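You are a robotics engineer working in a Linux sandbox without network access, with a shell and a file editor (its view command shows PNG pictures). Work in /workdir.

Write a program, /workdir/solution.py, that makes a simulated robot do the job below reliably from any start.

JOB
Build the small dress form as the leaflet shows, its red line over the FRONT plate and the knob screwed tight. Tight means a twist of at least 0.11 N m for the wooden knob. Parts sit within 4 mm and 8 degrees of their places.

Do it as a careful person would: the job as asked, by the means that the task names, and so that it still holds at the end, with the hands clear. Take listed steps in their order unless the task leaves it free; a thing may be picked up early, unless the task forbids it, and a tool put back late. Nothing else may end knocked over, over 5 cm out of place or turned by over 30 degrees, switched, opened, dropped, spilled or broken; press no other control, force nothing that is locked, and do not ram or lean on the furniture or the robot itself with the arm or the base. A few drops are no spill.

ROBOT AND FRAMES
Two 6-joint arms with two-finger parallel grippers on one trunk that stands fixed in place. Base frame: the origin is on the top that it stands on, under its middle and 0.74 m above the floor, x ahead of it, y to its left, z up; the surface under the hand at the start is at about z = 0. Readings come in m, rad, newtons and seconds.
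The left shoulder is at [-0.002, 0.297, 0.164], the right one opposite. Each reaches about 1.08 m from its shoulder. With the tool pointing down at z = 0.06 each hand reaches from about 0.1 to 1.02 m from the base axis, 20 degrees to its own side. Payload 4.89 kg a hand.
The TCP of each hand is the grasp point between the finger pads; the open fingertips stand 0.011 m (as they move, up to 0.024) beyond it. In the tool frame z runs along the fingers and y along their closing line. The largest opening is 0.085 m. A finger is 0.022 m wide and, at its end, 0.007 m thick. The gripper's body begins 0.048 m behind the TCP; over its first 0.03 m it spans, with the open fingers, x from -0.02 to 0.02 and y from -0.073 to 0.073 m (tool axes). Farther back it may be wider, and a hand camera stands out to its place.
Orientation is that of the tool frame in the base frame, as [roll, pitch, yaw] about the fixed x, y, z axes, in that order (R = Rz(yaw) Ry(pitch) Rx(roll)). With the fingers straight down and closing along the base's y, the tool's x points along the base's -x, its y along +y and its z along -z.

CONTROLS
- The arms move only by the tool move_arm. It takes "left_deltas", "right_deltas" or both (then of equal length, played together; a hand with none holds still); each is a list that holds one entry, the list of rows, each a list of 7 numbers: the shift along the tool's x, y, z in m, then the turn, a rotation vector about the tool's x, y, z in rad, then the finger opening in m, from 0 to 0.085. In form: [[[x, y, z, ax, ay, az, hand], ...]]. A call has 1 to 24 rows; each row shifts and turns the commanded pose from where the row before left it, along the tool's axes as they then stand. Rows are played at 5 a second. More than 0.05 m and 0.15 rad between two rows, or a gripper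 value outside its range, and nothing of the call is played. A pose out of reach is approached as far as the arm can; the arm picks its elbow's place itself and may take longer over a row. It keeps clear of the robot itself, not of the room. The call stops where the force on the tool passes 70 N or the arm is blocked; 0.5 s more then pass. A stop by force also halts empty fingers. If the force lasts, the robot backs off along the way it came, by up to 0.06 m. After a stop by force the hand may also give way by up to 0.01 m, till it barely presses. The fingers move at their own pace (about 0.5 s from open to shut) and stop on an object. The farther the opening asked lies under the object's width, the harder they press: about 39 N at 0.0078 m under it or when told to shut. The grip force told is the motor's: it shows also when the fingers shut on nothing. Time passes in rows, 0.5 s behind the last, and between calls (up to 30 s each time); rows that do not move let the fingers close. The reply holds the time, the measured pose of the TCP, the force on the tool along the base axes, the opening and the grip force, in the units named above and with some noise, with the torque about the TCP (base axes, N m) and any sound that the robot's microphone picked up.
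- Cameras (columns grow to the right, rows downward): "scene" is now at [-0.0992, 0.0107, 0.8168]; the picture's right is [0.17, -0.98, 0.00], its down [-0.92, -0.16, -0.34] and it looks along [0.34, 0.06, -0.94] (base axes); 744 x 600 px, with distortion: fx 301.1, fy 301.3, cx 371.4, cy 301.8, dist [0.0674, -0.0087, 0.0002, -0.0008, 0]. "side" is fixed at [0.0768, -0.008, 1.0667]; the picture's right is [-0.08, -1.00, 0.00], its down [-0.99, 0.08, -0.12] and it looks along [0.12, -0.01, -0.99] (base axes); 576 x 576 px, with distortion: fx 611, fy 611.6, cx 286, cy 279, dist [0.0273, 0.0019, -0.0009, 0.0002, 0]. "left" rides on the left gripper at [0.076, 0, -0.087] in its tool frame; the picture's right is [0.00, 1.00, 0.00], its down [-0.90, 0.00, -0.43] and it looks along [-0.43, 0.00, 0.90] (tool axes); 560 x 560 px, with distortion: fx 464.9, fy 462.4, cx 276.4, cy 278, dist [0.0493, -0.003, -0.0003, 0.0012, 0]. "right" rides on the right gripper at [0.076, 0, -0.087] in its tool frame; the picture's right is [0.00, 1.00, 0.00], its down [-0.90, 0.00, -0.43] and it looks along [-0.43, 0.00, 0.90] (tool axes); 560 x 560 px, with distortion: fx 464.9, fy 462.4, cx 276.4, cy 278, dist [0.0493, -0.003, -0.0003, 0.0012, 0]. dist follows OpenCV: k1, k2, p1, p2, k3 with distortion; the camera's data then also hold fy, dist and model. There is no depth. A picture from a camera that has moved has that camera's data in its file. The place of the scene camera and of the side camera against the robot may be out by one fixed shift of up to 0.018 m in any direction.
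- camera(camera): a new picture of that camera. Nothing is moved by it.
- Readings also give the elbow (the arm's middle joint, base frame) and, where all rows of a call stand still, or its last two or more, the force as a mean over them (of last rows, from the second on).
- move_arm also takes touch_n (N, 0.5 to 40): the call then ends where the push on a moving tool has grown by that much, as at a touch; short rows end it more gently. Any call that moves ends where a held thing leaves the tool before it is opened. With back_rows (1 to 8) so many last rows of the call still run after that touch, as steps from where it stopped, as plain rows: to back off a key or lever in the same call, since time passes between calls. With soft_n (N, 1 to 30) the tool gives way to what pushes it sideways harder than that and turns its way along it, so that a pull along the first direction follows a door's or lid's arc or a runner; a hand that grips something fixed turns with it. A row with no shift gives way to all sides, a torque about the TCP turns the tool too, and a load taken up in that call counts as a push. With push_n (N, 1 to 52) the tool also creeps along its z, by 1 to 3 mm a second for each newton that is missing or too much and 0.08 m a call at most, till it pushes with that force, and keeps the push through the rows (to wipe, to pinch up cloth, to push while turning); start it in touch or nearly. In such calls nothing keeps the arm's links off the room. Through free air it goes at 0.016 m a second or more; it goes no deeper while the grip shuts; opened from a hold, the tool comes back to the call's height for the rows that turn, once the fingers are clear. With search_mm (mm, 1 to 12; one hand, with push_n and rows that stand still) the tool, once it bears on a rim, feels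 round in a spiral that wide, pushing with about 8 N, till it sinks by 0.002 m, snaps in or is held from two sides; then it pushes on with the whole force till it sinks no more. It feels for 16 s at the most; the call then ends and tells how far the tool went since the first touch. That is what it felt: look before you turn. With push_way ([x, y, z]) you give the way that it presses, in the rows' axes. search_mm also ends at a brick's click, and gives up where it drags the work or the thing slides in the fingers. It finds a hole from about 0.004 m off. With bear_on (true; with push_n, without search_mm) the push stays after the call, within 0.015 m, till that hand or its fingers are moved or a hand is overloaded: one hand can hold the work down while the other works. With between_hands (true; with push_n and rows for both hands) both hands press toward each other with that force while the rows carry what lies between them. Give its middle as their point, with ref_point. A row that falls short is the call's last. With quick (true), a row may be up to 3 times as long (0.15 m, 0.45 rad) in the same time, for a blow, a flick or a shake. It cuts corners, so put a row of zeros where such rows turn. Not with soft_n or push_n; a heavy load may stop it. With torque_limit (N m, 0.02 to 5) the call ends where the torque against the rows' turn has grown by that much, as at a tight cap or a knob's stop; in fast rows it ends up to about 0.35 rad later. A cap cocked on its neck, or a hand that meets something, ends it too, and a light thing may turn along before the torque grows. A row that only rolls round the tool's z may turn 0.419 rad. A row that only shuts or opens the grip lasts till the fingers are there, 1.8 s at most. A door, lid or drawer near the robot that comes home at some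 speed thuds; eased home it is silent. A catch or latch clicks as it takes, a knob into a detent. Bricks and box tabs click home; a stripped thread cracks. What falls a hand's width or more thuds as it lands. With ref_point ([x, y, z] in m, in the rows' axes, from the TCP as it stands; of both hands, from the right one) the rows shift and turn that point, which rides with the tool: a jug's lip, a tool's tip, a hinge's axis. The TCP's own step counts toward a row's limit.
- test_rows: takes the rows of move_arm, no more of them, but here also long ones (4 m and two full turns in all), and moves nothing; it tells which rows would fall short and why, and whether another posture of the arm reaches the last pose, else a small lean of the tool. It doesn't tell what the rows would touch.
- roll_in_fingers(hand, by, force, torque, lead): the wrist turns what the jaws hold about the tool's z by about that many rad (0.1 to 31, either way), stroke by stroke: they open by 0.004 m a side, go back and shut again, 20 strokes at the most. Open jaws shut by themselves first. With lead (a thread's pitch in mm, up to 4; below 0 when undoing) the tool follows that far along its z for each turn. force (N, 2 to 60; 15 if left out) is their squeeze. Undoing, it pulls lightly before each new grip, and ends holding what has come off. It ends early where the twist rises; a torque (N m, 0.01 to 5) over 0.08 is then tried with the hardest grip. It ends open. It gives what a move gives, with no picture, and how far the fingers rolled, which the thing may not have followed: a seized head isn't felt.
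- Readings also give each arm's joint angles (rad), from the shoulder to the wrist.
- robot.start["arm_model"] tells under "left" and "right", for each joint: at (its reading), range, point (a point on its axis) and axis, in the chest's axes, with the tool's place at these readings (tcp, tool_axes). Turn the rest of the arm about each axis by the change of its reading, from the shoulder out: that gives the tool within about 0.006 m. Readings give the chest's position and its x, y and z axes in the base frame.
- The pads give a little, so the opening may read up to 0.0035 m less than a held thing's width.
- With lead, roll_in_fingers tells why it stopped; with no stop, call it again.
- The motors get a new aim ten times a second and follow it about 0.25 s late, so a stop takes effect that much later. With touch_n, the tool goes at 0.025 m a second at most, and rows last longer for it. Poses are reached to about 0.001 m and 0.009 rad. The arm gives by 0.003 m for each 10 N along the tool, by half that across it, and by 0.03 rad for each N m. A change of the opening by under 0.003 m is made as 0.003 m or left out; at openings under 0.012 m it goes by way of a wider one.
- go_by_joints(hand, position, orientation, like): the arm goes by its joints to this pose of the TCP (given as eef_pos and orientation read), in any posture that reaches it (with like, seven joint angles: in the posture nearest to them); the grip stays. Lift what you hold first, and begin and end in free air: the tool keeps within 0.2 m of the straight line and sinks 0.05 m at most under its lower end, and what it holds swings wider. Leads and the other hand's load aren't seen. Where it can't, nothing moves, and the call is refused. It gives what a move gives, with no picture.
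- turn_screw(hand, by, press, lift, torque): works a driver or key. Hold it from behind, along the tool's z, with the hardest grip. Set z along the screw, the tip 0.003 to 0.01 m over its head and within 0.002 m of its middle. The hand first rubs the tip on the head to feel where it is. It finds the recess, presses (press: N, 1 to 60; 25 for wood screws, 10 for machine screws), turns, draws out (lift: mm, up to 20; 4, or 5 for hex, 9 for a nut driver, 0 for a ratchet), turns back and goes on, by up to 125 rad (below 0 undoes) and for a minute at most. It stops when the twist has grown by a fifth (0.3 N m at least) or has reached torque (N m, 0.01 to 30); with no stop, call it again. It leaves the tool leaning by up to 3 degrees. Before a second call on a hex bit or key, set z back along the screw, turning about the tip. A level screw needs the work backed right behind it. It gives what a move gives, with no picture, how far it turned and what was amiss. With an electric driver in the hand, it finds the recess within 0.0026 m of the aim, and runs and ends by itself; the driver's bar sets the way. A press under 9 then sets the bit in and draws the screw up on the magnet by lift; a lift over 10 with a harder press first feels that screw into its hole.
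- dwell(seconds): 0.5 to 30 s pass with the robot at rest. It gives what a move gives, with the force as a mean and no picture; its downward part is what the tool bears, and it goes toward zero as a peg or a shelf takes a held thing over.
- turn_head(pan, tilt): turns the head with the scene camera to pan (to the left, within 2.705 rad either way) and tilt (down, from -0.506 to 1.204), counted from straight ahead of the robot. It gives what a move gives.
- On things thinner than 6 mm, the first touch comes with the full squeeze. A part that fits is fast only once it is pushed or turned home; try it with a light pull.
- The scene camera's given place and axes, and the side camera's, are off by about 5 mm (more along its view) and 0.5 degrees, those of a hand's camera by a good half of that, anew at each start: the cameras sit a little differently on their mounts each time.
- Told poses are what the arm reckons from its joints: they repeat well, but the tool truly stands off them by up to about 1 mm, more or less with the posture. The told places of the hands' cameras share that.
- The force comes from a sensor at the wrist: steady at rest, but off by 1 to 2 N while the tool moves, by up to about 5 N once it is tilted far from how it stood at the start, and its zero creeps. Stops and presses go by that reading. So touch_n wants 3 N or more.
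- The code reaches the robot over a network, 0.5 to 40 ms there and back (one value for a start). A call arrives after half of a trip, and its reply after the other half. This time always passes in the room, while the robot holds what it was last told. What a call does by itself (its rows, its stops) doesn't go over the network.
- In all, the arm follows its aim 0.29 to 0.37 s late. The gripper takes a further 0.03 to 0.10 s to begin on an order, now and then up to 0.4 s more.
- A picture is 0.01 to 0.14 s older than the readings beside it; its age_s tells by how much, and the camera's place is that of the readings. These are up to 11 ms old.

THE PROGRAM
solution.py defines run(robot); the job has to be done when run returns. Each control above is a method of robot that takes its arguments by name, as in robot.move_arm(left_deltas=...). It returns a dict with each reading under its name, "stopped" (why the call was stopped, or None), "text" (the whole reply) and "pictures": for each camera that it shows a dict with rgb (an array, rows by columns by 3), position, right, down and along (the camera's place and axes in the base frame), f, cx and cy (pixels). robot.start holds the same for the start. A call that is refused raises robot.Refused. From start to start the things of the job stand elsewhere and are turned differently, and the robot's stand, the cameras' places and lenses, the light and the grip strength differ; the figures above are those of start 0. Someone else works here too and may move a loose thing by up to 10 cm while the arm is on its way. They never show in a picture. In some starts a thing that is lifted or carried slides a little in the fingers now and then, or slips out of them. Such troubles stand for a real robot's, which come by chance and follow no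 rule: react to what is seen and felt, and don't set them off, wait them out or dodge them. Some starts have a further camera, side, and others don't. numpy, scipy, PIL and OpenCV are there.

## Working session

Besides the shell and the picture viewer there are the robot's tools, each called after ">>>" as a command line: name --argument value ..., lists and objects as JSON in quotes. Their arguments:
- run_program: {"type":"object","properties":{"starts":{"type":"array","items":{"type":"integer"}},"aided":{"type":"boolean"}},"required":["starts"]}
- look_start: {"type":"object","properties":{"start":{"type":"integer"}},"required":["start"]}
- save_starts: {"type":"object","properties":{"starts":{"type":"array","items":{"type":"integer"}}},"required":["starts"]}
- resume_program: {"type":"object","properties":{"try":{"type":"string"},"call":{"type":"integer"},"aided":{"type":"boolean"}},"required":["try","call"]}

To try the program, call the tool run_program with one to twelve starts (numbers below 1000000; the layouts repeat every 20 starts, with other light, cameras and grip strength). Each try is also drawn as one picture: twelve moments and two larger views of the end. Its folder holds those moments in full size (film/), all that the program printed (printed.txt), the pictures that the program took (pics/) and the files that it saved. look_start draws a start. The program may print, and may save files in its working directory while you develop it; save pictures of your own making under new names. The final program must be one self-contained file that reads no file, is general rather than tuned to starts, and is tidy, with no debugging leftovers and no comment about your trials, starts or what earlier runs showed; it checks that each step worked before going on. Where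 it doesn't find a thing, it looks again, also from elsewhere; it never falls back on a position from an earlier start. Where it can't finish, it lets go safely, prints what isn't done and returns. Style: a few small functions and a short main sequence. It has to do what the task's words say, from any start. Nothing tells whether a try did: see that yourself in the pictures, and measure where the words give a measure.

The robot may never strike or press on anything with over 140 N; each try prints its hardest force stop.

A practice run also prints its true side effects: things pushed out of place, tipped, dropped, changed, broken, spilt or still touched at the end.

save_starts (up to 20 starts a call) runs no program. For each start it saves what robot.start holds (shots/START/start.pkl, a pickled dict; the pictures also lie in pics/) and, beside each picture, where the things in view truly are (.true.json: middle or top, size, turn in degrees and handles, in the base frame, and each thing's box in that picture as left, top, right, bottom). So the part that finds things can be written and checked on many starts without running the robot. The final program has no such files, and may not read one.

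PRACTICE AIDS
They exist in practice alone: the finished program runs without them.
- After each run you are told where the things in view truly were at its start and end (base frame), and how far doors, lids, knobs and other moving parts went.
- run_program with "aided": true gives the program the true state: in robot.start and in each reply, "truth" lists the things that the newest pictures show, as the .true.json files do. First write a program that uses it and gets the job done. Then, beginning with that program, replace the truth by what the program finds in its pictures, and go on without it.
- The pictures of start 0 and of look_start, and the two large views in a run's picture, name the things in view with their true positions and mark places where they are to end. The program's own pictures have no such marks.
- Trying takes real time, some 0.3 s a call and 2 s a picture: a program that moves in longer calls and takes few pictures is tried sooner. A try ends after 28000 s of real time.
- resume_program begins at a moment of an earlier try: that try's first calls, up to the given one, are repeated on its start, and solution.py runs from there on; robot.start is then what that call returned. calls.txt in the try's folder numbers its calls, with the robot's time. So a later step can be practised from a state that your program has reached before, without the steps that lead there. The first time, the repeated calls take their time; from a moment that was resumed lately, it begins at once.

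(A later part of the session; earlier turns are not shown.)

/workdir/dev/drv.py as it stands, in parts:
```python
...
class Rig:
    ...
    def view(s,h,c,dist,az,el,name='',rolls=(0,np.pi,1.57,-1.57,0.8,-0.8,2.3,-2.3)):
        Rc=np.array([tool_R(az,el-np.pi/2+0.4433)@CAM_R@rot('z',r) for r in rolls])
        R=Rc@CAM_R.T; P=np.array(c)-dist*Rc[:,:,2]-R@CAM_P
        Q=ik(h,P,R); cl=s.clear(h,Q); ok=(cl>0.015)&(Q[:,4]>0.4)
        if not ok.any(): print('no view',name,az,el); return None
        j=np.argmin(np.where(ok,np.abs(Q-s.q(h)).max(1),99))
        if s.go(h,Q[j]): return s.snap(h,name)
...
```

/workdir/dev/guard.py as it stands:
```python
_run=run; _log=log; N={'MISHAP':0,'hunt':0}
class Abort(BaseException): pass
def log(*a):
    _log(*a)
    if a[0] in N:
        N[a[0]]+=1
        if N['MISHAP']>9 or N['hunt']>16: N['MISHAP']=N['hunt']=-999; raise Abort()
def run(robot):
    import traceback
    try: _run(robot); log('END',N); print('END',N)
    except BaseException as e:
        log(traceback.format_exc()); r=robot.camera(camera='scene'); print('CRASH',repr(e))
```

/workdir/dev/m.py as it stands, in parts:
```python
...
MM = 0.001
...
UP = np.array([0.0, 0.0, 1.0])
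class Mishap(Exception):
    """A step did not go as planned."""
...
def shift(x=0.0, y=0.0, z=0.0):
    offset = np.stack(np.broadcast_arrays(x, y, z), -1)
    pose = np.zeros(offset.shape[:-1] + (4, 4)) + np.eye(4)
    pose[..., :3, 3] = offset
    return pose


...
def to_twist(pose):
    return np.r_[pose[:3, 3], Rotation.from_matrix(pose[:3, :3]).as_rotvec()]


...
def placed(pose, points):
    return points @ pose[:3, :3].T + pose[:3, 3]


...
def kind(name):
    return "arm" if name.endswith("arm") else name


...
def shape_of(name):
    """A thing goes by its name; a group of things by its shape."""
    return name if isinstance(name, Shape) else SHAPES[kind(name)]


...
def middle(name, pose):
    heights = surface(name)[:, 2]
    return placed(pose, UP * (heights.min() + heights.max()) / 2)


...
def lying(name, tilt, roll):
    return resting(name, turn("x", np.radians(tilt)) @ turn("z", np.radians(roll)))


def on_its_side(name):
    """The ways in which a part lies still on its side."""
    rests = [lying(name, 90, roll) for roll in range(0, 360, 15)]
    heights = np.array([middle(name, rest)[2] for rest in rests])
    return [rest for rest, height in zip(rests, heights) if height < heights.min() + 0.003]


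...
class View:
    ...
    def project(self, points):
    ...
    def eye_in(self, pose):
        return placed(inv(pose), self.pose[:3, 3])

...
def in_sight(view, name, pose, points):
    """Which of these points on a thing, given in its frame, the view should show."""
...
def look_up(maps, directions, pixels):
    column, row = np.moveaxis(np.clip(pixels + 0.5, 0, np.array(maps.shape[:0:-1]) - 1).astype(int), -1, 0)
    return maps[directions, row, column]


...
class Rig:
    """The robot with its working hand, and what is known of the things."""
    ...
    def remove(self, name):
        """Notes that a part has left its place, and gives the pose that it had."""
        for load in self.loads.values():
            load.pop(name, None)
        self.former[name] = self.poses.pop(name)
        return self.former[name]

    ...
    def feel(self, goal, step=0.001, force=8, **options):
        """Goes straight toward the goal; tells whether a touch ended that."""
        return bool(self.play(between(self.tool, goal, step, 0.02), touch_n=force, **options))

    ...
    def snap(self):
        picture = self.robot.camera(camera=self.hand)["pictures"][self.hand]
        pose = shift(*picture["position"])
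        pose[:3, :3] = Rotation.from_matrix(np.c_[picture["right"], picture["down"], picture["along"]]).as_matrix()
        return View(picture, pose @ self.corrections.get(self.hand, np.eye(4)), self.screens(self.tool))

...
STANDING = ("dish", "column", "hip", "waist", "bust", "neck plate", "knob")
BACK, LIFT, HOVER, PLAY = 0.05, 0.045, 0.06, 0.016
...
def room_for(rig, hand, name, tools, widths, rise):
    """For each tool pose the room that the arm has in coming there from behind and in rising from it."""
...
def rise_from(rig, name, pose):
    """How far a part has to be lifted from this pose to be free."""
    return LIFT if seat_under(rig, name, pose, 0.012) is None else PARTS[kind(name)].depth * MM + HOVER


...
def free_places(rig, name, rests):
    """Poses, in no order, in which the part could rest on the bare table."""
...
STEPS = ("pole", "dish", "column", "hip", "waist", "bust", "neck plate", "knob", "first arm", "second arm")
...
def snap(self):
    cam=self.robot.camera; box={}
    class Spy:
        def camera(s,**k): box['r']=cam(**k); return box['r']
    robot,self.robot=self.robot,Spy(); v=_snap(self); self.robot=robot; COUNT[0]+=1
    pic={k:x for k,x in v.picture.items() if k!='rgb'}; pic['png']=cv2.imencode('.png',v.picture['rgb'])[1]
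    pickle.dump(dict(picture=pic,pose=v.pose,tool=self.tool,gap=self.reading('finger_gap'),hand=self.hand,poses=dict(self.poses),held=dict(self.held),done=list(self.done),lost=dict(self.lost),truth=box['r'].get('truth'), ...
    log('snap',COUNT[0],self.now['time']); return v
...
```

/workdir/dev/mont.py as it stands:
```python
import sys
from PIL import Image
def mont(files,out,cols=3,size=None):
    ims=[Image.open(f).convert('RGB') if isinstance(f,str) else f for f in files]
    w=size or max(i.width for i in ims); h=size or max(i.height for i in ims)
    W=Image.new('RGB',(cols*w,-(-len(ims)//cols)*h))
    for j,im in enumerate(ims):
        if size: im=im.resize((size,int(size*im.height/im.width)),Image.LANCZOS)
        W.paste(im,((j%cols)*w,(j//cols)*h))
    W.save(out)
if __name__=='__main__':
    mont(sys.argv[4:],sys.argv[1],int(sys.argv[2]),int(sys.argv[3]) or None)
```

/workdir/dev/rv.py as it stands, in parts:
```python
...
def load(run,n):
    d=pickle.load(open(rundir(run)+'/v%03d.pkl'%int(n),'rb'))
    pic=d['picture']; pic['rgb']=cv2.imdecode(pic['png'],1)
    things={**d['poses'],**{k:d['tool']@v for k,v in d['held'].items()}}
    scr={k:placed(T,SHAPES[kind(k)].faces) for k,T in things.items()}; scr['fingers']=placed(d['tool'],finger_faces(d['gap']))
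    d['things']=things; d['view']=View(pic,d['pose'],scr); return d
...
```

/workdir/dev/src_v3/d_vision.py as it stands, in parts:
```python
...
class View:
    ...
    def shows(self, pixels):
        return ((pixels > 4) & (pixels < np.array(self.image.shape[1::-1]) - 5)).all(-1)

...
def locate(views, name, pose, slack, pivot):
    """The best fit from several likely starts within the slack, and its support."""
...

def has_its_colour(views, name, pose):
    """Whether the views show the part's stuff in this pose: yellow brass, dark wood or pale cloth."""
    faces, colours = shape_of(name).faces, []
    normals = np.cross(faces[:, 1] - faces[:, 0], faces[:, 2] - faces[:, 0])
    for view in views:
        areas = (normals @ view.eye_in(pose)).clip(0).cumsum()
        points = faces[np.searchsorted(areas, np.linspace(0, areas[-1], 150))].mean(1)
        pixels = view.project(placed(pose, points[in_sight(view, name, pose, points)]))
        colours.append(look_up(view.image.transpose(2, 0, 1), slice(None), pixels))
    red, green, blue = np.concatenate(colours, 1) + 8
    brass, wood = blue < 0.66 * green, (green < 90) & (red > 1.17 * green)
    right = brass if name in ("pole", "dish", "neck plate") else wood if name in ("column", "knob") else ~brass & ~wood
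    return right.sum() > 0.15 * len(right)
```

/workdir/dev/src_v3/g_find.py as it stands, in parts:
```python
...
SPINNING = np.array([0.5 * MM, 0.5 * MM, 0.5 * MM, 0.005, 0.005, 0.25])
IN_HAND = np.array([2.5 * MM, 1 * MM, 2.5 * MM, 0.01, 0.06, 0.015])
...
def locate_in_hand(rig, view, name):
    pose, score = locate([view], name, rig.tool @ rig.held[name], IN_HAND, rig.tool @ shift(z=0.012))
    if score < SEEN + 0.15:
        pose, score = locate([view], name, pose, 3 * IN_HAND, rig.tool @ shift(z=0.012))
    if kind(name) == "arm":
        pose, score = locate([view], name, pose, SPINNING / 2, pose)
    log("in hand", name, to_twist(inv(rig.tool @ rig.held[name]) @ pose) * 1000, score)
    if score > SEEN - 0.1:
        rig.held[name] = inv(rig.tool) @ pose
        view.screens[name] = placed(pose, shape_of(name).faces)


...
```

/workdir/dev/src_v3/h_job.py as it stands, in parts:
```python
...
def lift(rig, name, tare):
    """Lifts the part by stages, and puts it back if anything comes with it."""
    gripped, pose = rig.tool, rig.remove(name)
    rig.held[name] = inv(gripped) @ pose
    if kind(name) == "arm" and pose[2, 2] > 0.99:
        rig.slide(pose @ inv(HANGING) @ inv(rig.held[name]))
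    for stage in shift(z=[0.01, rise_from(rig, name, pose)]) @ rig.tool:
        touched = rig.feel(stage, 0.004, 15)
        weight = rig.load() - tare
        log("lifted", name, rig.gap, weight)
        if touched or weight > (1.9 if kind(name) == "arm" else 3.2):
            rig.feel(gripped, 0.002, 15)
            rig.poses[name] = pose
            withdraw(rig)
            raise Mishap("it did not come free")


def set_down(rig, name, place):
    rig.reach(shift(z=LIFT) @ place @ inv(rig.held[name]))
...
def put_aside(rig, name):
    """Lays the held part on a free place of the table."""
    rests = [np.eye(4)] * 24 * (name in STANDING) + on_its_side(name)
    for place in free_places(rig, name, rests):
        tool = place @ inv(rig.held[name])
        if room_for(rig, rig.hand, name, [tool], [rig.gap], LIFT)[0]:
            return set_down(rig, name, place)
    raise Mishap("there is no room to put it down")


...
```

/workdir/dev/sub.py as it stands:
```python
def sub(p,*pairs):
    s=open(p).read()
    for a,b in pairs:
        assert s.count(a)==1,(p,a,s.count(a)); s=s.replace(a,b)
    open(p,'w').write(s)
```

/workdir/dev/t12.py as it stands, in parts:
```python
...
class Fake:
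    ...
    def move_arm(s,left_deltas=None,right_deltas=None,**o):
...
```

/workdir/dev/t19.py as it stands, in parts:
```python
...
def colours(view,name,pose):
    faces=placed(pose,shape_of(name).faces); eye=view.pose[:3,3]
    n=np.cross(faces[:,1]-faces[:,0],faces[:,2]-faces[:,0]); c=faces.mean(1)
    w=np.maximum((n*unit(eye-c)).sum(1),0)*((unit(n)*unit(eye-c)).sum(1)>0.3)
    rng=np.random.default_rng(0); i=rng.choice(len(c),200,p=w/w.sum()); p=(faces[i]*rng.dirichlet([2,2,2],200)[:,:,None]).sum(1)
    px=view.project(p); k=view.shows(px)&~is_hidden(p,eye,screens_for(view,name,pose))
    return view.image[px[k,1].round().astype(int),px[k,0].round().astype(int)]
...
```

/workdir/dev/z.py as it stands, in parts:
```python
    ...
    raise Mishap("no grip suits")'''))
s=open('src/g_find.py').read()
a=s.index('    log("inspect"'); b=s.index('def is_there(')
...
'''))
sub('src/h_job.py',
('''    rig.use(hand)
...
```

```bash
cd /workdir/dev; export OMP_NUM_THREADS=1; cat > t33.py <<'E'
from rv import *
import collections
S=collections.defaultdict(list)
for r in sorted(glob.glob('../runs/019*')+glob.glob('../runs/024*')):
    run=r[8:11]+'.'+r.split('start')[1]
    for n in range(18,100,2):
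        try: d=load(run,n)
        except Exception: break
        v=d['view']
        for name,pose in d['things'].items():
            if name not in STEPS or norm(middle(name,pose)-v.pose[:3,3])>0.26: continue
            faces=shape_of(name).faces; normals = np.cross(faces[:, 1] - faces[:, 0], faces[:, 2] - faces[:, 0])
            areas = (normals @ v.eye_in(pose)).clip(0).cumsum(); points = faces[np.searchsorted(areas, np.linspace(0, areas[-1], 150))].mean(1)
            ok=in_sight(v, name, pose, points)
            if ok.sum()<60: continue
            R,G,B=look_up(v.image.transpose(2, 0, 1), slice(None), v.project(placed(pose, points[ok])))+8
            S[kind(name)].append(np.percentile(B/G,[15,50,85]))
for k,a in S.items(): a=np.array(a); print(k,len(a),'p15',np.percentile(a[:,0],[2,50,98,100]).round(2),'p85',np.percentile(a[:,2],[0,2,50,98]).round(2))
E
python t33.py
```

```text
pole 191 p15 [0.27 0.34 0.51 0.57] p85 [0.27 0.3  0.44 0.78]
column 101 p15 [0.5  0.66 0.88 0.9 ] p85 [0.73 0.74 0.83 0.99]
dish 92 p15 [0.23 0.31 0.39 0.47] p85 [0.43 0.44 0.52 0.83]
neck plate 158 p15 [0.29 0.39 0.47 0.53] p85 [0.41 0.42 0.5  0.94]
knob 154 p15 [0.61 0.67 0.74 0.77] p85 [0.74 0.74 0.83 0.94]
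hip 118 p15 [0.7  0.78 0.86 0.87] p85 [0.73 0.78 0.87 0.97]
waist 92 p15 [0.7  0.78 0.87 0.93] p85 [0.77 0.8  0.88 0.97]
bust 203 p15 [0.73 0.79 0.87 0.91] p85 [0.78 0.82 0.88 0.98]
arm 126 p15 [0.72 0.76 0.86 0.88] p85 [0.79 0.8  0.88 1.  ]
```

```bash
cd /workdir/dev; export OMP_NUM_THREADS=1; python - <<'E'
from sub import sub
sub('src/d_vision.py',
('''def has_its_colour(views, name, pose):
''','''def colours_at(view, points):
    return look_up(view.image.transpose(2, 0, 1), slice(None), view.project(points)) + 8


def has_its_colour(views, name, pose):
'''),
('''        pixels = view.project(placed(pose, points[in_sight(view, name, pose, points)]))
        colours.append(look_up(view.image.transpose(2, 0, 1), slice(None), pixels))
    red, green, blue = np.concatenate(colours, 1) + 8
''','''        colours.append(colours_at(view, placed(pose, points[in_sight(view, name, pose, points)])))
    red, green, blue = np.concatenate(colours, 1)
'''),
('''    return right.sum() > 0.15 * len(right)
''','''    return right.sum() > 0.15 * len(right)


def brass_beyond(view, pose):
    """How far the pole's brass goes on below this pose; its long edges cannot tell that it has slid along them."""
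    facing = view.eye_in(pose) * [1, 1, 0]
    line = placed(pose, 0.005 * facing / abs(facing).max() - np.arange(80)[:, None] * MM * UP)
    _, green, blue = colours_at(view, line)
    return np.cumprod((blue < 0.48 * green) & view.shows(view.project(line))).sum() * MM
'''))
sub('src/g_find.py',
('''    if kind(name) == "arm":
        pose, score = locate([view], name, pose, SPINNING / 2, pose)
''','''    if kind(name) == "arm":
        pose, score = locate([view], name, pose, SPINNING / 2, pose)
    if name == "pole" and (slid := brass_beyond(view, pose)) > 0.003:
        pose, score = locate([view], name, pose @ shift(z=-slid), IN_HAND / 2, rig.tool @ shift(z=0.012))
'''))
sub('src/h_job.py',
('''    """Lifts the part by stages, and puts it back if anything comes with it."""
    gripped, pose = rig.tool, rig.remove(name)
''','''    """Lifts the part clear, further if it slides in the fingers; puts it back if anything comes with it."""
    gripped, pose = rig.tool, rig.remove(name)
    clear = pose[2, 3] + rise_from(rig, name, pose)
'''),
('''    for stage in shift(z=[0.01, rise_from(rig, name, pose)]) @ rig.tool:
        touched = rig.feel(stage, 0.004, 15)
''','''    for height in (pose[2, 3] + 0.01, clear, clear, clear):
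        rise = height - (rig.tool @ rig.held[name])[2, 3]
        if rise < 0.005:
            break
        touched = rig.feel(shift(z=rise) @ rig.tool, 0.004, 15)
'''),
('''            raise Mishap("it did not come free")
''','''            raise Mishap("it did not come free")
        if height == clear:
            locate_in_hand(rig, rig.snap(), name)
'''),
('''    """Lays the held part on a free place of the table."""
    rests = [np.eye(4)] * 24 * (name in STANDING) + on_its_side(name)
    for place in free_places(rig, name, rests):
        tool = place @ inv(rig.held[name])
        if room_for(rig, rig.hand, name, [tool], [rig.gap], LIFT)[0]:
            return set_down(rig, name, place)
''','''    """Lays the held part on a free place of the table: as flat as the hand can get it there."""
    flat = [np.eye(4)] * 24 * (name in STANDING) + on_its_side(name)
    for rests in [flat] + [[lying(name, tilt, roll) for roll in range(0, 360, 15)] for tilt in (80, 65, 45)]:
        for place in free_places(rig, name, rests):
            if room_for(rig, rig.hand, name, [place @ inv(rig.held[name])], [rig.gap], LIFT)[0]:
                return set_down(rig, name, place)
'''))
E
cat > drop.py <<'E'
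# dev only: lets parts fall on the way, to exercise the recovery
_travel=Rig.travel; DROPS={}; DR=None
def travel(self,goal):
    global DR
    if DR is None: DR=np.random.default_rng(int(abs(self.robot.start['pictures']['scene']['rgb']).sum())%100000)
    if self.held:
        name=list(self.held)[0]
        if name not in DROPS: DROPS[name]=DR.random()<PDROP.get(kind(name),.3)
        if DROPS[name]:
            DROPS[name]=False; inner=self.play
            def play(poses,**o):
                k=int(DR.integers(0,max(len(poses)-3,1))); del self.play
                rows=[[*to_twist(inv(a)@b).tolist(),self.openings[self.hand]] for a,b in zip([self.tool]+poses,poses)][:k+3]
                for r in rows[k:]: r[6]=min(self.gap+.004,.085)
                log('DROP',name,poses[k][:3,3])
                for f in range(0,len(rows),24): self.now=self.robot.move_arm(**{f"{self.hand}_deltas":[rows[f:f+24]]})
                self.now=self.robot.dwell(seconds=1)
                return self.play([self.tool]*4)
            self.play=play
    return _travel(self,goal)
Rig.travel=travel
PDROP={}
E
sed -i "s/N={'MISHAP':0,'hunt':0}/N={'MISHAP':0,'hunt':0,'DROP':0}/; s/N\['MISHAP'\]>9 or N\['hunt'\]>16/N['MISHAP']>9+2*N['DROP'] or N['hunt']>16+5*N['DROP']/" guard.py
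./mk.sh guard.py drop.py; python - <<'E'
from rv import *
d=load('24.111',20); 
class R: start={}
rig=Rig(R); rig.held=d['held']; Rig.tool=d['tool']; locate_in_hand(rig,d['view'],'pole'); print((rig.tool@rig.held['pole'])[:3,3])
d=load('24.111',21); Rig.tool=d['tool']; locate_in_hand(rig,d['view'],'pole')
E
```

```text
in hand pole [  0.9  -0.3 -20.9  -6.7   2.2   0.5] 0.966
[0.182 0.291 0.032]
in hand pole [-0.3  0.6 -0.5  6.   0.7  0.3] 0.966
```

```bash
cd /workdir/dev; ls; cat mk.sh; cat drop.py; cat guard.py; wc -l src/*; ls ../runs | tail -20
```

```text
P1.pkl
P2.pkl
P3.pkl
P4.pkl
aid.py
aid_survey.py
base0.py
cam0.py
devfit.py
drop.py
drv.py
e1.py
e2.py
e3.py
e4.py
e5.py
e6.py
e7.py
e8.py
e9.py
f1.py
f2.py
f3.py
f3b.py
f4.py
f4b.py
f5.py
fb.py
feas.py
feas.txt
guard.py
kin0.py
kin1.py
m.py
m_t25.py
mk.sh
mont.py
o1.txt
o2.txt
r.py
res.py
rv.py
show.py
src
src_v1
src_v2
src_v3
sub.py
t.py
t10.py
t11.py
t12.py
t13.py
t14.py
t15.py
t16.py
t17.py
t18.py
t19.py
t2.py
t20.py
t21.py
t22.py
t23.py
t24.py
t25.py
t26.py
t27.py
t28.py
t29.py
t3.py
t30.py
t31.py
t32.py
t33.py
t4.py
t5.py
t6.py
t7.py
t8.py
t9.py
tplan.py
tr.py
vis1.py
world1.py
x1.py
x2.py
z.py
#!/bin/bash
cd /workdir/dev; cat src/?_*.py > m.py; cat aid.py >> m.py; cat m.py "$@" > ../solution.py
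# dev only: lets parts fall on the way, to exercise the recovery
_travel=Rig.travel; DROPS={}; DR=None
def travel(self,goal):
    global DR
    if DR is None: DR=np.random.default_rng(int(abs(self.robot.start['pictures']['scene']['rgb']).sum())%100000)
    if self.held:
        name=list(self.held)[0]
        if name not in DROPS: DROPS[name]=DR.random()<PDROP.get(kind(name),.3)
        if DROPS[name]:
            DROPS[name]=False; inner=self.play
            def play(poses,**o):
                k=int(DR.integers(0,max(len(poses)-3,1))); del self.play
                rows=[[*to_twist(inv(a)@b).tolist(),self.openings[self.hand]] for a,b in zip([self.tool]+poses,poses)][:k+3]
                for r in rows[k:]: r[6]=min(self.gap+.004,.085)
                log('DROP',name,poses[k][:3,3])
                for f in range(0,len(rows),24): self.now=self.robot.move_arm(**{f"{self.hand}_deltas":[rows[f:f+24]]})
                self.now=self.robot.dwell(seconds=1)
                return self.play([self.tool]*4)
            self.play=play
    return _travel(self,goal)
Rig.travel=travel
PDROP={}
_run=run; _log=log; N={'MISHAP':0,'hunt':0,'DROP':0}
class Abort(BaseException): pass
def log(*a):
    _log(*a)
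    if a[0] in N:
        N[a[0]]+=1
        if N['MISHAP']>9+2*N['DROP'] or N['hunt']>16+5*N['DROP']: N['MISHAP']=N['hunt']=-999; raise Abort()
def run(robot):
    import traceback
    try: _run(robot); log('END',N); print('END',N)
    except BaseException as e:
        log(traceback.format_exc()); r=robot.camera(camera='scene'); print('CRASH',repr(e))
   70 src/a_geometry.py
  172 src/b_shapes.py
  178 src/c_arms.py
  247 src/d_vision.py
  175 src/e_rig.py
  197 src/f_plan.py
  247 src/g_find.py
  237 src/h_job.py
 1523 total
019_start17
019_start18
019_start19
019_start2
019_start3
020_start16
021_start16
022_start16
023_start1
024_start100
024_start103
024_start104
024_start105
024_start107
024_start109
024_start110
024_start111
024_start112
024_start114
024_start116
```

```bash
cd /workdir/dev; rm drop.py; ./mk.sh guard.py; grep -c DROPS ../solution.py; cat aid.py; cat src/a_*.py src/b_*.py src/c_*.py
```

```text
0

# ---- dev hooks
import pickle,time
np.set_printoptions(precision=3,suppress=True,linewidth=220)
LOG=open('log.txt','a') if __name__!='m' else None
def log(*a):
    f=lambda x: ('%.3f'%x if isinstance(x,(float,np.floating)) else np.array2string(x,precision=1 if abs(x).max()>4 else 3) if isinstance(x,np.ndarray) and x.ndim and x.size else x)
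    print(*map(f,a),flush=True,file=LOG)
NAMES={'iron foot':'foot','square pole':'pole','pin dish':'dish','wooden column':'column','hip piece':'hip','waist piece':'waist','bust piece':'bust','neck plate':'neck plate','wooden knob':'knob','dress form leaflet':'leaflet','body parts board':'body board','stand parts board':'stand board','arm':'first arm'}
def true_poses(things):
    out={}
    for t in things['things'] if isinstance(things,dict) else things:
        if t['name'] not in NAMES: continue
        n=NAMES[t['name']]; n='second arm' if n in out else n
        T=shift(*t['centre'])@turn('z',np.radians(t['yaw']))
        if kind(n)=='arm': T=T@turn('y',np.radians(t['tilt']))@shift(.0033,0,.061)
        else: T=T@turn('x',-np.radians(t['tilt']))@shift(0,{'hip':-.0023,'bust':.0034}.get(n,0),-t['size'][2]/2)
        out[n]=T
    return out
_snap=Rig.snap; COUNT=[0]
def snap(self):
    cam=self.robot.camera; box={}
    class Spy:
        def camera(s,**k): box['r']=cam(**k); return box['r']
    robot,self.robot=self.robot,Spy(); v=_snap(self); self.robot=robot; COUNT[0]+=1
    pic={k:x for k,x in v.picture.items() if k!='rgb'}; pic['png']=cv2.imencode('.png',v.picture['rgb'])[1]
    pickle.dump(dict(picture=pic,pose=v.pose,tool=self.tool,gap=self.reading('finger_gap'),hand=self.hand,poses=dict(self.poses),held=dict(self.held),done=list(self.done),lost=dict(self.lost),truth=box['r'].get('truth'),corr=dict(self.corrections),time=self.now['time']),open('v%03d.pkl'%COUNT[0],'wb'))
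    log('snap',COUNT[0],self.now['time']); return v
Rig.snap=snap
_play=Rig.play
def play(self,poses,**o):
    r=_play(self,poses,**o)
    if r: log('stopped:',r)
    for k in self.now:
        if 'sound' in k or 'heard' in k: log('SOUND',k,self.now[k])
    return r
Rig.play=play
"""Builds the small dress form: pole, dish, column, hip, waist, bust, neck plate, knob and the two arms.

Every thing is found by fitting the outline of its shape to pictures from a hand camera. Poses are 4 x 4 matrices;
a thing's own frame has z up and its front toward -y. One hand works at a time while the other is parked.
"""
from dataclasses import dataclass
from functools import cache

import cv2
import numpy as np
from numpy.linalg import inv, norm
from scipy.spatial import cKDTree
from scipy.spatial.transform import Rotation

MM = 0.001
PI = np.pi
UP = np.array([0.0, 0.0, 1.0])


class Mishap(Exception):
    """A step did not go as planned."""


# ------------------------------------------------------------------------------------------------------------ poses

def shift(x=0.0, y=0.0, z=0.0):
    offset = np.stack(np.broadcast_arrays(x, y, z), -1)
    pose = np.zeros(offset.shape[:-1] + (4, 4)) + np.eye(4)
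    pose[..., :3, 3] = offset
    return pose


def turn(axis, angle):
    i, j = {"x": (1, 2), "y": (2, 0), "z": (0, 1)}[axis]
    pose = np.zeros(np.shape(angle) + (4, 4)) + np.eye(4)
    pose[..., i, i] = pose[..., j, j] = np.cos(angle)
    pose[..., j, i], pose[..., i, j] = np.sin(angle), -np.sin(angle)
    return pose


def from_twist(twist):
    """The pose for a shift followed by a rotation vector."""
    pose = shift(*twist.T[:3])
    pose[..., :3, :3] = Rotation.from_rotvec(twist[..., 3:]).as_matrix()
    return pose


def to_twist(pose):
    return np.r_[pose[:3, 3], Rotation.from_matrix(pose[:3, :3]).as_rotvec()]


def between(start, end, step, angle=0.12):
    """Poses along the straight way from start to end, the end included."""
    twist = to_twist(inv(start) @ end)
    count = max(1, int(np.ceil(max(norm(twist[:3]) / step, norm(twist[3:]) / angle))))
    return [start @ from_twist(twist * (k + 1) / count) for k in range(count)]


def placed(pose, points):
    return points @ pose[:3, :3].T + pose[:3, 3]


def placed_in_each(poses, points):
    return points @ poses[:, :3, :3].transpose(0, 2, 1) + poses[:, None, :3, 3]


def unit(vectors):
    return vectors / (norm(vectors, axis=-1, keepdims=True) + 1e-12)


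# ---------------------------------------------------------------------------------------- shapes, measures in mm

@dataclass(eq=False)
class Shape:
    edges: np.ndarray       # both ends and the normals of the two faces that meet there
    sharp: np.ndarray       # edges that show even where they are no outline
    faces: np.ndarray       # triangles

    def __add__(self, other):
        return Shape(*map(np.concatenate, zip(vars(self).values(), vars(other).values())))

    def moved(self, pose):
        edges = np.concatenate([placed(pose, self.edges[:, :2]), self.edges[:, 2:] @ pose[:3, :3].T], 1)
        return Shape(edges, self.sharp, placed(pose, self.faces))


def ring(a, z, b=None, y=0.0, power=2.0, count=32):
    angle = (np.arange(count) + 0.5) * 2 * PI / count
    c, s = np.cos(angle), np.sin(angle)
    size = (abs(c) ** power + abs(s) ** power) ** (-1 / power)
    return np.c_[a * size * c, y + (b or a) * size * s, z + 0 * angle] * MM


def oblong(a, z, b=None, x=0.0, y=0.0):
    return (np.array([[1, 1, 0], [-1, 1, 0], [-1, -1, 0], [1, -1, 0]]) * [a, b or a, 0] + [x, y, z]) * MM


def loft(*rings):
    """The closed body through rings that are listed from the bottom outward and up."""
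    a = np.array([0 * rings[0] + rings[0].mean(0), *rings, 0 * rings[0] + rings[-1].mean(0)])
    b = np.roll(a, -1, 1)
    n = unit(np.cross(b[1:] - a[:-1], a[1:] - b[:-1]))
    edges = np.r_[np.stack([a[1:-1], b[1:-1], n[:-1], n[1:]], 2),
                  np.stack([a[1:-2], a[2:-1], n[1:-1], np.roll(n[1:-1], 1, 1)], 2)].reshape(-1, 4, 3)
    faces = np.r_[np.stack([a[1:-1], b[1:-1], b[2:]], 2), np.stack([a[:-2], b[1:-1], a[1:-1]], 2)]
    return Shape(edges, (edges[:, 2] * edges[:, 3]).sum(1) < 0.72, faces.reshape(-1, 3, 3))


def turned(*profile, count=32):
    return loft(*[ring(radius, z, count=count) for radius, z in profile])


def padded(*profile, chest=()):
    rings = [ring(a, z, b, y, 2.4 if a > 15 else 2) for a, b, y, z in profile]
    for points, swell in zip(rings, chest):
        points[:, 1] -= swell * MM * (points[:, 1] < 0) * np.exp(-((abs(points[:, 0]) / MM - 15) / 9) ** 2)
    return loft(*rings)


def block(a, b, bottom, top, x=0.0, y=0.0):
    return loft(oblong(a, bottom, b, x, y), oblong(a, top, b, x, y))


def mark(outline, normal=UP):
    """A closed line on a flat face."""
    edges = np.stack([outline, np.roll(outline, -1, 0), 0 * outline + normal, 0 * outline + normal], 1)
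    return Shape(edges, np.ones(len(edges), bool), np.zeros((0, 3, 3)))


def bore(bottom, top):
    return mark(oblong(5.3, top)) + mark(oblong(5.3, bottom), -UP)


def bracket(x, y, top):
    return block(4.3, 8.8, top - 14, top, x, y) + mark(oblong(1.8, top, 6.3, x, y))


def box(a, b, bottom, top, x=0.0, y=0.0, lean=0.0):
    """A solid to keep clear of: its pose and half sizes. With b = 0 it is a cylinder."""
    middle = shift(x * MM, y * MM, (bottom + top) / 2 * MM)
    return middle @ turn("x", lean), np.array([a, b, (top - bottom) / 2]) * MM


SHAPES = {
    "leaflet": loft(oblong(210, 0, 96.5), oblong(210, 265, 1, y=37.5)),
    "stand board": block(105, 100, 0, 8) + block(11.9, 11.9, 8, 33.6, -68.2, 62),
    "body board": block(105, 100, 0, 8) + block(5.8, 38.9, 8, 134, 56.4, 53.2)
    + bracket(66.7, 28.3, 134) + bracket(66.7, 78.3, 134),
    "foot": turned((60, 0), (60, 7.1), (56.7, 10.6), (20, 13.2), count=48) + block(9.8, 9.8, 13.2, 37)
    + mark(oblong(5.15, 37)) + mark(oblong(16.3, 13.2, 5.4, y=-47.6)),
    "pole": loft(oblong(4, 0), oblong(5, 2), oblong(5, 233), oblong(4, 235)) + turned((4, 235), (4, 244.3), (3, 246)),
    "dish": turned((20, 0), (28.1, 3), (29.1, 14.1), (27.1, 14.1), (26.1, 6.1), (20, 5.1)) + bore(0, 5.1),
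    "column": turned((13.9, 0), (14, 4.1), (10.7, 7), (13.6, 13.1), (14, 22.3), (13.4, 30.4), (9.6, 35.2), (14, 38.3),
                     (14, 42)) + bore(0, 42),
    "hip": padded((42.3, 25.8, 0.9, 0), (43.2, 27, 1.3, 12), (42.6, 26.8, 1.6, 24), (38.8, 24.8, 1.1, 38),
                  (33.2, 21.9, 0, 50)) + bore(0, 50),
    "waist": padded((33.2, 21.9, 0, 0), (29.8, 20, 0, 8), (28.4, 19.6, 0, 14), (29.5, 20.1, 0, 20), (32.1, 21.4, 0, 28))
    + bore(0, 28),
    "bust": padded((32.2, 21.4, 0, 0), (34.9, 22.5, 0, 12), (36.5, 24, 0, 20), (37.5, 23, 0, 28), (38.4, 21, 0, 40),
                   (39.7, 16, 0.4, 50), (32.9, 14, 1, 57), (12.9, 13, 0, 64), (12.5, 12.5, 0, 76),
                   chest=(0, 3.5, 8.5, 7.5, 2))
    + bore(0, 76) + bracket(-42.7, 0, 48) + bracket(42.7, 0, 48),
    "neck plate": turned((14.4, 0), (15.05, 8.2), (13.1, 10)) + bore(0, 10),
    "knob": turned((10.9, 0), (10.9, 2.7), (10.3, 4.9), (13.2, 9.3), (13.6, 16), (13.4, 20), (11.5, 23.7), (5.8, 26.9),
                   (1, 28)),
    "arm": turned((5.1, -121), (6.9, -112), (8.4, -80), (9.45, -50), (10.6, -17), (9.6, -6.1), (6.05, 0), count=24)
    + block(4.6, 5.9, -8.3, -5.3, -12.6) + block(1.5, 5.9, -25, -8.3, -15.7),
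}
SOLIDS = {
    "leaflet": [box(210, 4, -17, 283, y=-28, lean=-0.468), box(210, 4, -4, 270, y=65, lean=0.219),
                box(210, 55, 0, 120, y=25)],
    "stand board": [box(105, 100, 0, 8), box(12, 12, 8, 34, -68, 62), box(6, 6, 8, 30, 35, 45)]
    + [box(5, 5, 8, 22, x, y) for x, y in ((-68, -50), (0, -55), (66, -55))],
    "body board": [box(105, 100, 0, 8), box(6, 39, 8, 134, 56.4, 53.2)]
    + [box(5, 5, 8, 24, x, y) for x, y in ((-52, -52), (52, -52), (-48, 48))],
    "foot": [box(60, 0, 0, 13), box(10, 10, 13, 37)],
    "pole": [box(5, 5, 0, 246)],
    "dish": [box(29, 0, 0, 14)],
    "column": [box(14, 0, 0, 42)],
    "hip": [box(42, 27, 0, 38, y=1), box(34, 22, 38, 50)],
    "waist": [box(32, 22, 0, 28)],
    "bust": [box(36, 27, 0, 48, y=-3), box(47, 9, 34, 48), box(34, 14, 48, 60), box(13, 0, 60, 76)],
    "neck plate": [box(15, 0, 0, 10)],
    "knob": [box(13.6, 0, 0, 28)],
    "arm": [box(10.6, 0, -122, 0)],
}
ROOM = [box(3000, 3000, -999, 0), box(3000, 500, 0, 3000, y=-1100), box(500, 3000, 0, 3000, x=1190),
        box(210, 620, 615, 1000, x=625), box(65, 20, 510, 620, 625, 355), box(65, 20, 510, 620, 625, -355)]
MAST = [box(47, 0, 0, 100), box(103, 22, 98, 126, x=-28), box(100, 140, 790, 1010, x=-160),
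        (shift(-0.083, 0, 0.46) @ turn("y", -0.22), np.array([0.018, 0.018, 0.36]))]
UNSEEN = [box(250, 600, 0, 268, x=450), box(150, 170, 0, 268, x=50)]
HANGING = shift(-15.7 * MM, 0, -15 * MM) @ turn("y", 0.062) @ shift(15.7 * MM, 0, 15 * MM)
PEGS = {"stand board": {"pole": (-68, 62, 8), "dish": (34.7, 45.1, 14), "column": (-68, -50, 8),
                        "neck plate": (0, -55, 8), "knob": (66, -55, 8)},
        "body board": {"hip": (-52, -52.5, 8), "waist": (52, -52, 8), "bust": (-48, 48.2, 8),
                       "first arm": (82.4, 78.3, 142.6), "second arm": (82.4, 28.3, 142.6)}}


def kind(name):
    return "arm" if name.endswith("arm") else name


def settled(name, pose):
    """How a part that is put in this pose comes to rest: an arm swings in on its hook."""
    return pose @ HANGING if kind(name) == "arm" else pose


def on_pegs(board):
    return {name: settled(name, shift(*np.multiply(place, MM))) for name, place in PEGS[board].items()}


def shape_of(name):
    """A thing goes by its name; a group of things by its shape."""
    return name if isinstance(name, Shape) else SHAPES[kind(name)]


@cache
def surface(name):
    return np.concatenate([np.linspace(a, b, int(norm(b - a) / 0.002) + 2)[:-1] for a, b in shape_of(name).edges[:, :2]])


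def middle(name, pose):
    heights = surface(name)[:, 2]
    return placed(pose, UP * (heights.min() + heights.max()) / 2)


def resting(name, pose):
    """The part turned as in this pose, on the table with its middle over the origin."""
    return shift(*-middle(name, pose)[:2], -placed(pose, surface(name))[:, 2].min()) @ pose


def lying(name, tilt, roll):
    return resting(name, turn("x", np.radians(tilt)) @ turn("z", np.radians(roll)))


def on_its_side(name):
    """The ways in which a part lies still on its side."""
    rests = [lying(name, 90, roll) for roll in range(0, 360, 15)]
    heights = np.array([middle(name, rest)[2] for rest in rests])
    return [rest for rest, height in zip(rests, heights) if height < heights.min() + 0.003]


# ------------------------------------------------------------------------------------- the arms and their clearance

HANDS = ("right", "left")
MIRROR = {"right": np.eye(4), "left": np.diag([1.0, -1, 1, 1])}
SHOULDER = shift(0.06, -0.42, 0.164)
LIMITS = np.array([[-2.967, 2.967], [-1.658, 1.954], [0.035, 2.862], [-1.151, 4.764], [0.3, 2.84], [-3.054, 3.054]])
PARKED = {"right": np.array([1.5, -0.08, 0.32, 0.24, 1.57, 0]), "left": np.array([1.4, -0.4, 0.9, 0.5, 1.57, 0])}
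DOWN = turn("y", PI)
CAMERA_LEAN = 0.4433
CAMERA = shift(0.076, 0, -0.087) @ turn("y", -CAMERA_LEAN) @ turn("z", PI / 2)
WIDEST = 0.085


def link_poses(hand, joints):
    """The poses of the four links and of the tool, for each row of joint angles."""
    q = np.atleast_2d(joints).T
    links = [MIRROR[hand] @ SHOULDER @ turn("z", q[0])]
    links.append(links[-1] @ shift(0, 0.138, 0) @ turn("y", q[1]))
    links.append(links[-1] @ shift(0, -0.131, 0.425) @ turn("y", q[2]))
    links.append(links[-1] @ shift(0, 0.127, 0.392) @ turn("y", -q[3]))
    wrist = links[-1] @ shift(x=0.1) @ turn("x", PI / 2 - q[4]) @ turn("z", -q[5])
    return links + [wrist @ DOWN @ shift(z=0.242) @ MIRROR[hand]]


def joints_for(hand, tools, margin=(0.14, 0.14, 0.09, 0.14, 0.14, 0.14)):
    """Joint angles with the elbow up for each tool pose; nan where they do not keep the margin to their limits."""
    wrist = inv(SHOULDER) @ MIRROR[hand] @ np.reshape(tools, (-1, 4, 4)) @ MIRROR[hand] @ shift(z=-0.242) @ DOWN
    x, y, z = wrist[:, :3, 3].T
    with np.errstate(invalid="ignore"):
        pan = np.arctan2(y, x) - np.arcsin(0.134 / np.hypot(x, y))
        w = turn("z", -pan) @ wrist
        pitch = np.arctan2(w[:, 0, 2], w[:, 2, 2])
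        out, up = w[:, 0, 3] - 0.1 * np.cos(pitch), z + 0.1 * np.sin(pitch)
        elbow = np.arccos((out ** 2 + up ** 2 - 0.425 ** 2 - 0.392 ** 2) / (2 * 0.425 * 0.392))
        lift = np.arctan2(out, up) - np.arctan2(0.392 * np.sin(elbow), 0.425 + 0.392 * np.cos(elbow))
        q = np.c_[pan, lift, elbow, lift + elbow - pitch, np.arccos(-w[:, 1, 2]), -np.arctan2(w[:, 1, 0], w[:, 1, 1])]
        q = (q - LIMITS.mean(1) + PI) % (2 * PI) - PI + LIMITS.mean(1)
        q[~((q > LIMITS[:, 0] + margin) & (q < LIMITS[:, 1] - margin)).all(1)] = np.nan
    return q


def pointing(heading, tilt):
    """The tool pointing down, then tilted about its closing line; a tilt above zero raises the camera."""
    return turn("z", heading) @ turn("y", tilt) @ DOWN


def beads(start, end, radius, count):
    """A row of spheres: centres and radii."""
    return np.c_[np.linspace(start, end, count), np.zeros(count) + radius]


LINKS = [np.r_[beads((0, 0, -0.15), (0, 0, 0.015), np.linspace(0.083, 0.063, 5), 5),
               beads((0, 0.04, 0), (0, 0.15, 0), 0.064, 4)],
         np.r_[beads((0, 0, 0.05), (0, 0, 0.375), [0.06, 0.05] + [0.046] * 5 + [0.05, 0.06], 9),
               beads((0, 0.012, 0.425), (0, -0.125, 0.425), 0.063, 5)],
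         np.r_[beads((0, 0, 0.05), (0, 0, 0.36), [0.055] + [0.041] * 9, 10),
               beads((0, -0.018, 0.392), (0, 0.09, 0.392), 0.043, 5)],
         beads((-0.022, 0, 0), (0.07, 0, 0), 0.043, 5)]
BASE, UPPER_ARM, FOREARM, WRIST, HAND = slice(0, 5), slice(0, 16), slice(16, 36), slice(36, None), slice(46, None)


def tip_reach(gap):
    """How far the fingertips stand beyond the TCP at this opening."""
    return 0.011 + 0.0572 * (np.sqrt(1 - ((gap / 2 - 0.0051) / 0.0572) ** 2) - 0.757)


@cache
def hand_beads(gap, leeway=0.0):
    """The wrist, the camera, the fingers and the casing on the back; the leeway thins the last two for close work."""
    tip, y = tip_reach(gap), gap / 2
    crank = np.arccos((y - 0.0055) / 0.0575) - 0.99
    knuckle, follower = np.array([0, 0.0306 + 0.0317 * np.cos(crank), 0.0317 * np.sin(crank) - 0.0835]), (0, y, tip)
    finger = np.concatenate(
        [beads((x, y + 0.0035, tip - 0.004), (x, y + 0.0035, tip - 0.032), 0.0035, 5) for x in (-0.007, 0, 0.007)]
        + [beads((-0.0095, y + 0.002, tip - 0.0015), (0.0095, y + 0.002, tip - 0.0015), 0.0015, 2)]
        + [beads((x, 0.013, -0.0775), np.add(follower, (x, 0.008, -0.044)), 0.008, 4) for x in (-0.011, 0.011)]
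        + [beads(knuckle, np.add(follower, (0, 0.025, -0.051)), 0.0075, 5), beads((0, 0.04, -0.08), knuckle, 0.008, 2),
           beads(np.add(follower, (0, 0.009, -0.02)), np.add(follower, (0, 0.016, -0.042)), 0.007, 3)])
    casing = np.concatenate([beads((-0.049, -0.01, z), (-0.049, 0.01, z), 0.005, 3) for z in (-0.087, -0.102, -0.117)])
    slim = np.r_[finger, finger * [1, -1, 1, 1], casing] - [0, 0, 0, leeway]
    return np.r_[beads((0, 0, -0.265), (0, 0, -0.115), np.linspace(0.043, 0.039, 7), 7),
                 beads((0, -0.018, -0.068), (0, 0.018, -0.068), 0.021, 3),
                 beads((0, -0.012, -0.09), (0, 0.012, -0.09), 0.03, 2),
                 beads((0.04, 0, -0.115), (0.066, 0, -0.108), 0.01, 3),
                 beads((0.083, -0.004, -0.102), (0.083, 0.004, -0.102), 0.021, 2), slim]


def part_beads(name, pose):
    rows = []
    for place, (a, b, c) in SOLIDS[kind(name)]:
        radius = min(a, b or a, c, 0.012)
        spans = [np.linspace(radius - s, s - radius, int(s / radius + 0.99)) for s in (a, b or a, c)]
        centres = np.stack(np.meshgrid(*spans), -1).reshape(-1, 3)
        rows.append(np.c_[placed(pose @ place, centres), radius + 0 * centres[:, 0]])
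    return np.concatenate(rows)


def arm_beads(hand, joints, on_tool):
    groups = LINKS + [on_tool]
    centres = [placed_in_each(poses, group[:, :3]) for poses, group in zip(link_poses(hand, joints), groups)]
    return np.concatenate(centres, 1), np.concatenate(groups)[:, 3]


def gap_to_solids(centres, radii, solids, enough=0.06):
    """For each set of beads the least gap to the solids."""
    least = np.full(len(centres), enough)
    low, high = centres.min(0) - (radii + enough)[:, None], centres.max(0) + (radii + enough)[:, None]
    for pose, (a, b, c) in solids:
        extent = abs(pose[:3, :3]) @ [a, b or a, c]
        near = ((low < pose[:3, 3] + extent) & (high > pose[:3, 3] - extent)).all(1)
        if near.any():
            x, y, z = abs(pose[:3, :3].T @ (centres[:, near].reshape(-1, 3) - pose[:3, 3]).T)
            out = np.array([x - a, y - b, z - c] if b else [np.hypot(x, y) - a, z - c])
            gaps = np.sqrt((np.maximum(out, 0) ** 2).sum(0)) + np.minimum(out.max(0), 0)
            least = np.minimum(least, (gaps.reshape(len(centres), -1) - radii[near]).min(1))
    return least


def gap_to_beads(centres, radii, others, other_radii, enough=0.06):
    reach = (radii[:, None] + other_radii + enough)[..., None]
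    near = (centres.min(0)[:, None] < others.max(0) + reach) & (centres.max(0)[:, None] > others.min(0) - reach)
    i, j = np.nonzero(near.all(-1))
    return (norm(centres[:, i] - others[:, j], axis=2) - radii[i] - other_radii[j]).min(1, initial=enough)


def clearance(hand, joints, on_tool, solids, resting=PARKED):
    """For each row of joint angles the least gap to the solids, the room and the robot, the other arm resting."""
    joints = np.atleast_2d(joints)
    least, valid = np.full(len(joints), -1.0), ~np.isnan(joints).any(1)
    if valid.any():
        other = HANDS[1 - HANDS.index(hand)]
        c, r = arm_beads(hand, joints[valid], on_tool)
        moving = c[:, BASE.stop:], r[BASE.stop:]
        to_robot = [gap_to_beads(c, r, *arm_beads(other, resting[other], hand_beads(WIDEST))) - 0.024,
                    gap_to_beads(c[:, WRIST], r[WRIST], c[:, UPPER_ARM], r[UPPER_ARM]) - 0.02,
                    gap_to_beads(c[:, HAND], r[HAND], c[:, FOREARM], r[FOREARM]) - 0.012,
                    gap_to_solids(*moving, MAST) - 0.008]
        least[valid] = np.min(to_robot + [gap_to_solids(*moving, ROOM + solids)], 0)
    return least


def joint_line(start, end, step=0.03):
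    return np.linspace(start, end, int(abs(end - start).max() / step) + 2)


def find_way(is_free, start, end, tries=2500):
    """Joint angles to pass from start to end, by growing a random tree from each of them; None if there is no way."""
    rng = np.random.default_rng(0)
    low = np.maximum(np.minimum(start, end) - 0.8, LIMITS[:, 0] + 0.1)
    high = np.minimum(np.maximum(start, end) + 0.8, LIMITS[:, 1] - 0.1)

    def is_open(a, b):
        return is_free(joint_line(a, b, 0.2)) and is_free(joint_line(a, b))

    def grow(branches, goal, reach):
        branch = min(branches, key=lambda b: abs(b[-1] - goal) @ [3, 3, 2, 1, 1, 0.5])
        node = branch[-1] + (goal - branch[-1]) * min(1, reach / (abs(goal - branch[-1]).max() + 1e-9))
        if is_open(branch[-1], node):
            branches.append(branch + [node])
            return True
        return False

    if is_open(start, end):
        return [start, end]
    trees = [[start]], [[end]]
    for k in range(tries):
        this, other = trees[k % 2], trees[1 - k % 2]
        if grow(this, rng.uniform(low, high), rng.choice([0.15, 0.5])) and grow(other, this[-1][-1], 9):
            way = trees[0][-1] + trees[1][-1][-2::-1]
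            way = [q for a, b in zip(way, way[1:]) for q in joint_line(a, b, 0.4)[:-1]] + [end]
            for _ in range(50):
                i, j = sorted(rng.integers(0, len(way), 2))
                if j > i + 1 and is_open(way[i], way[j]):
                    way = way[:i + 1] + way[j:]
            return way
    return None
```

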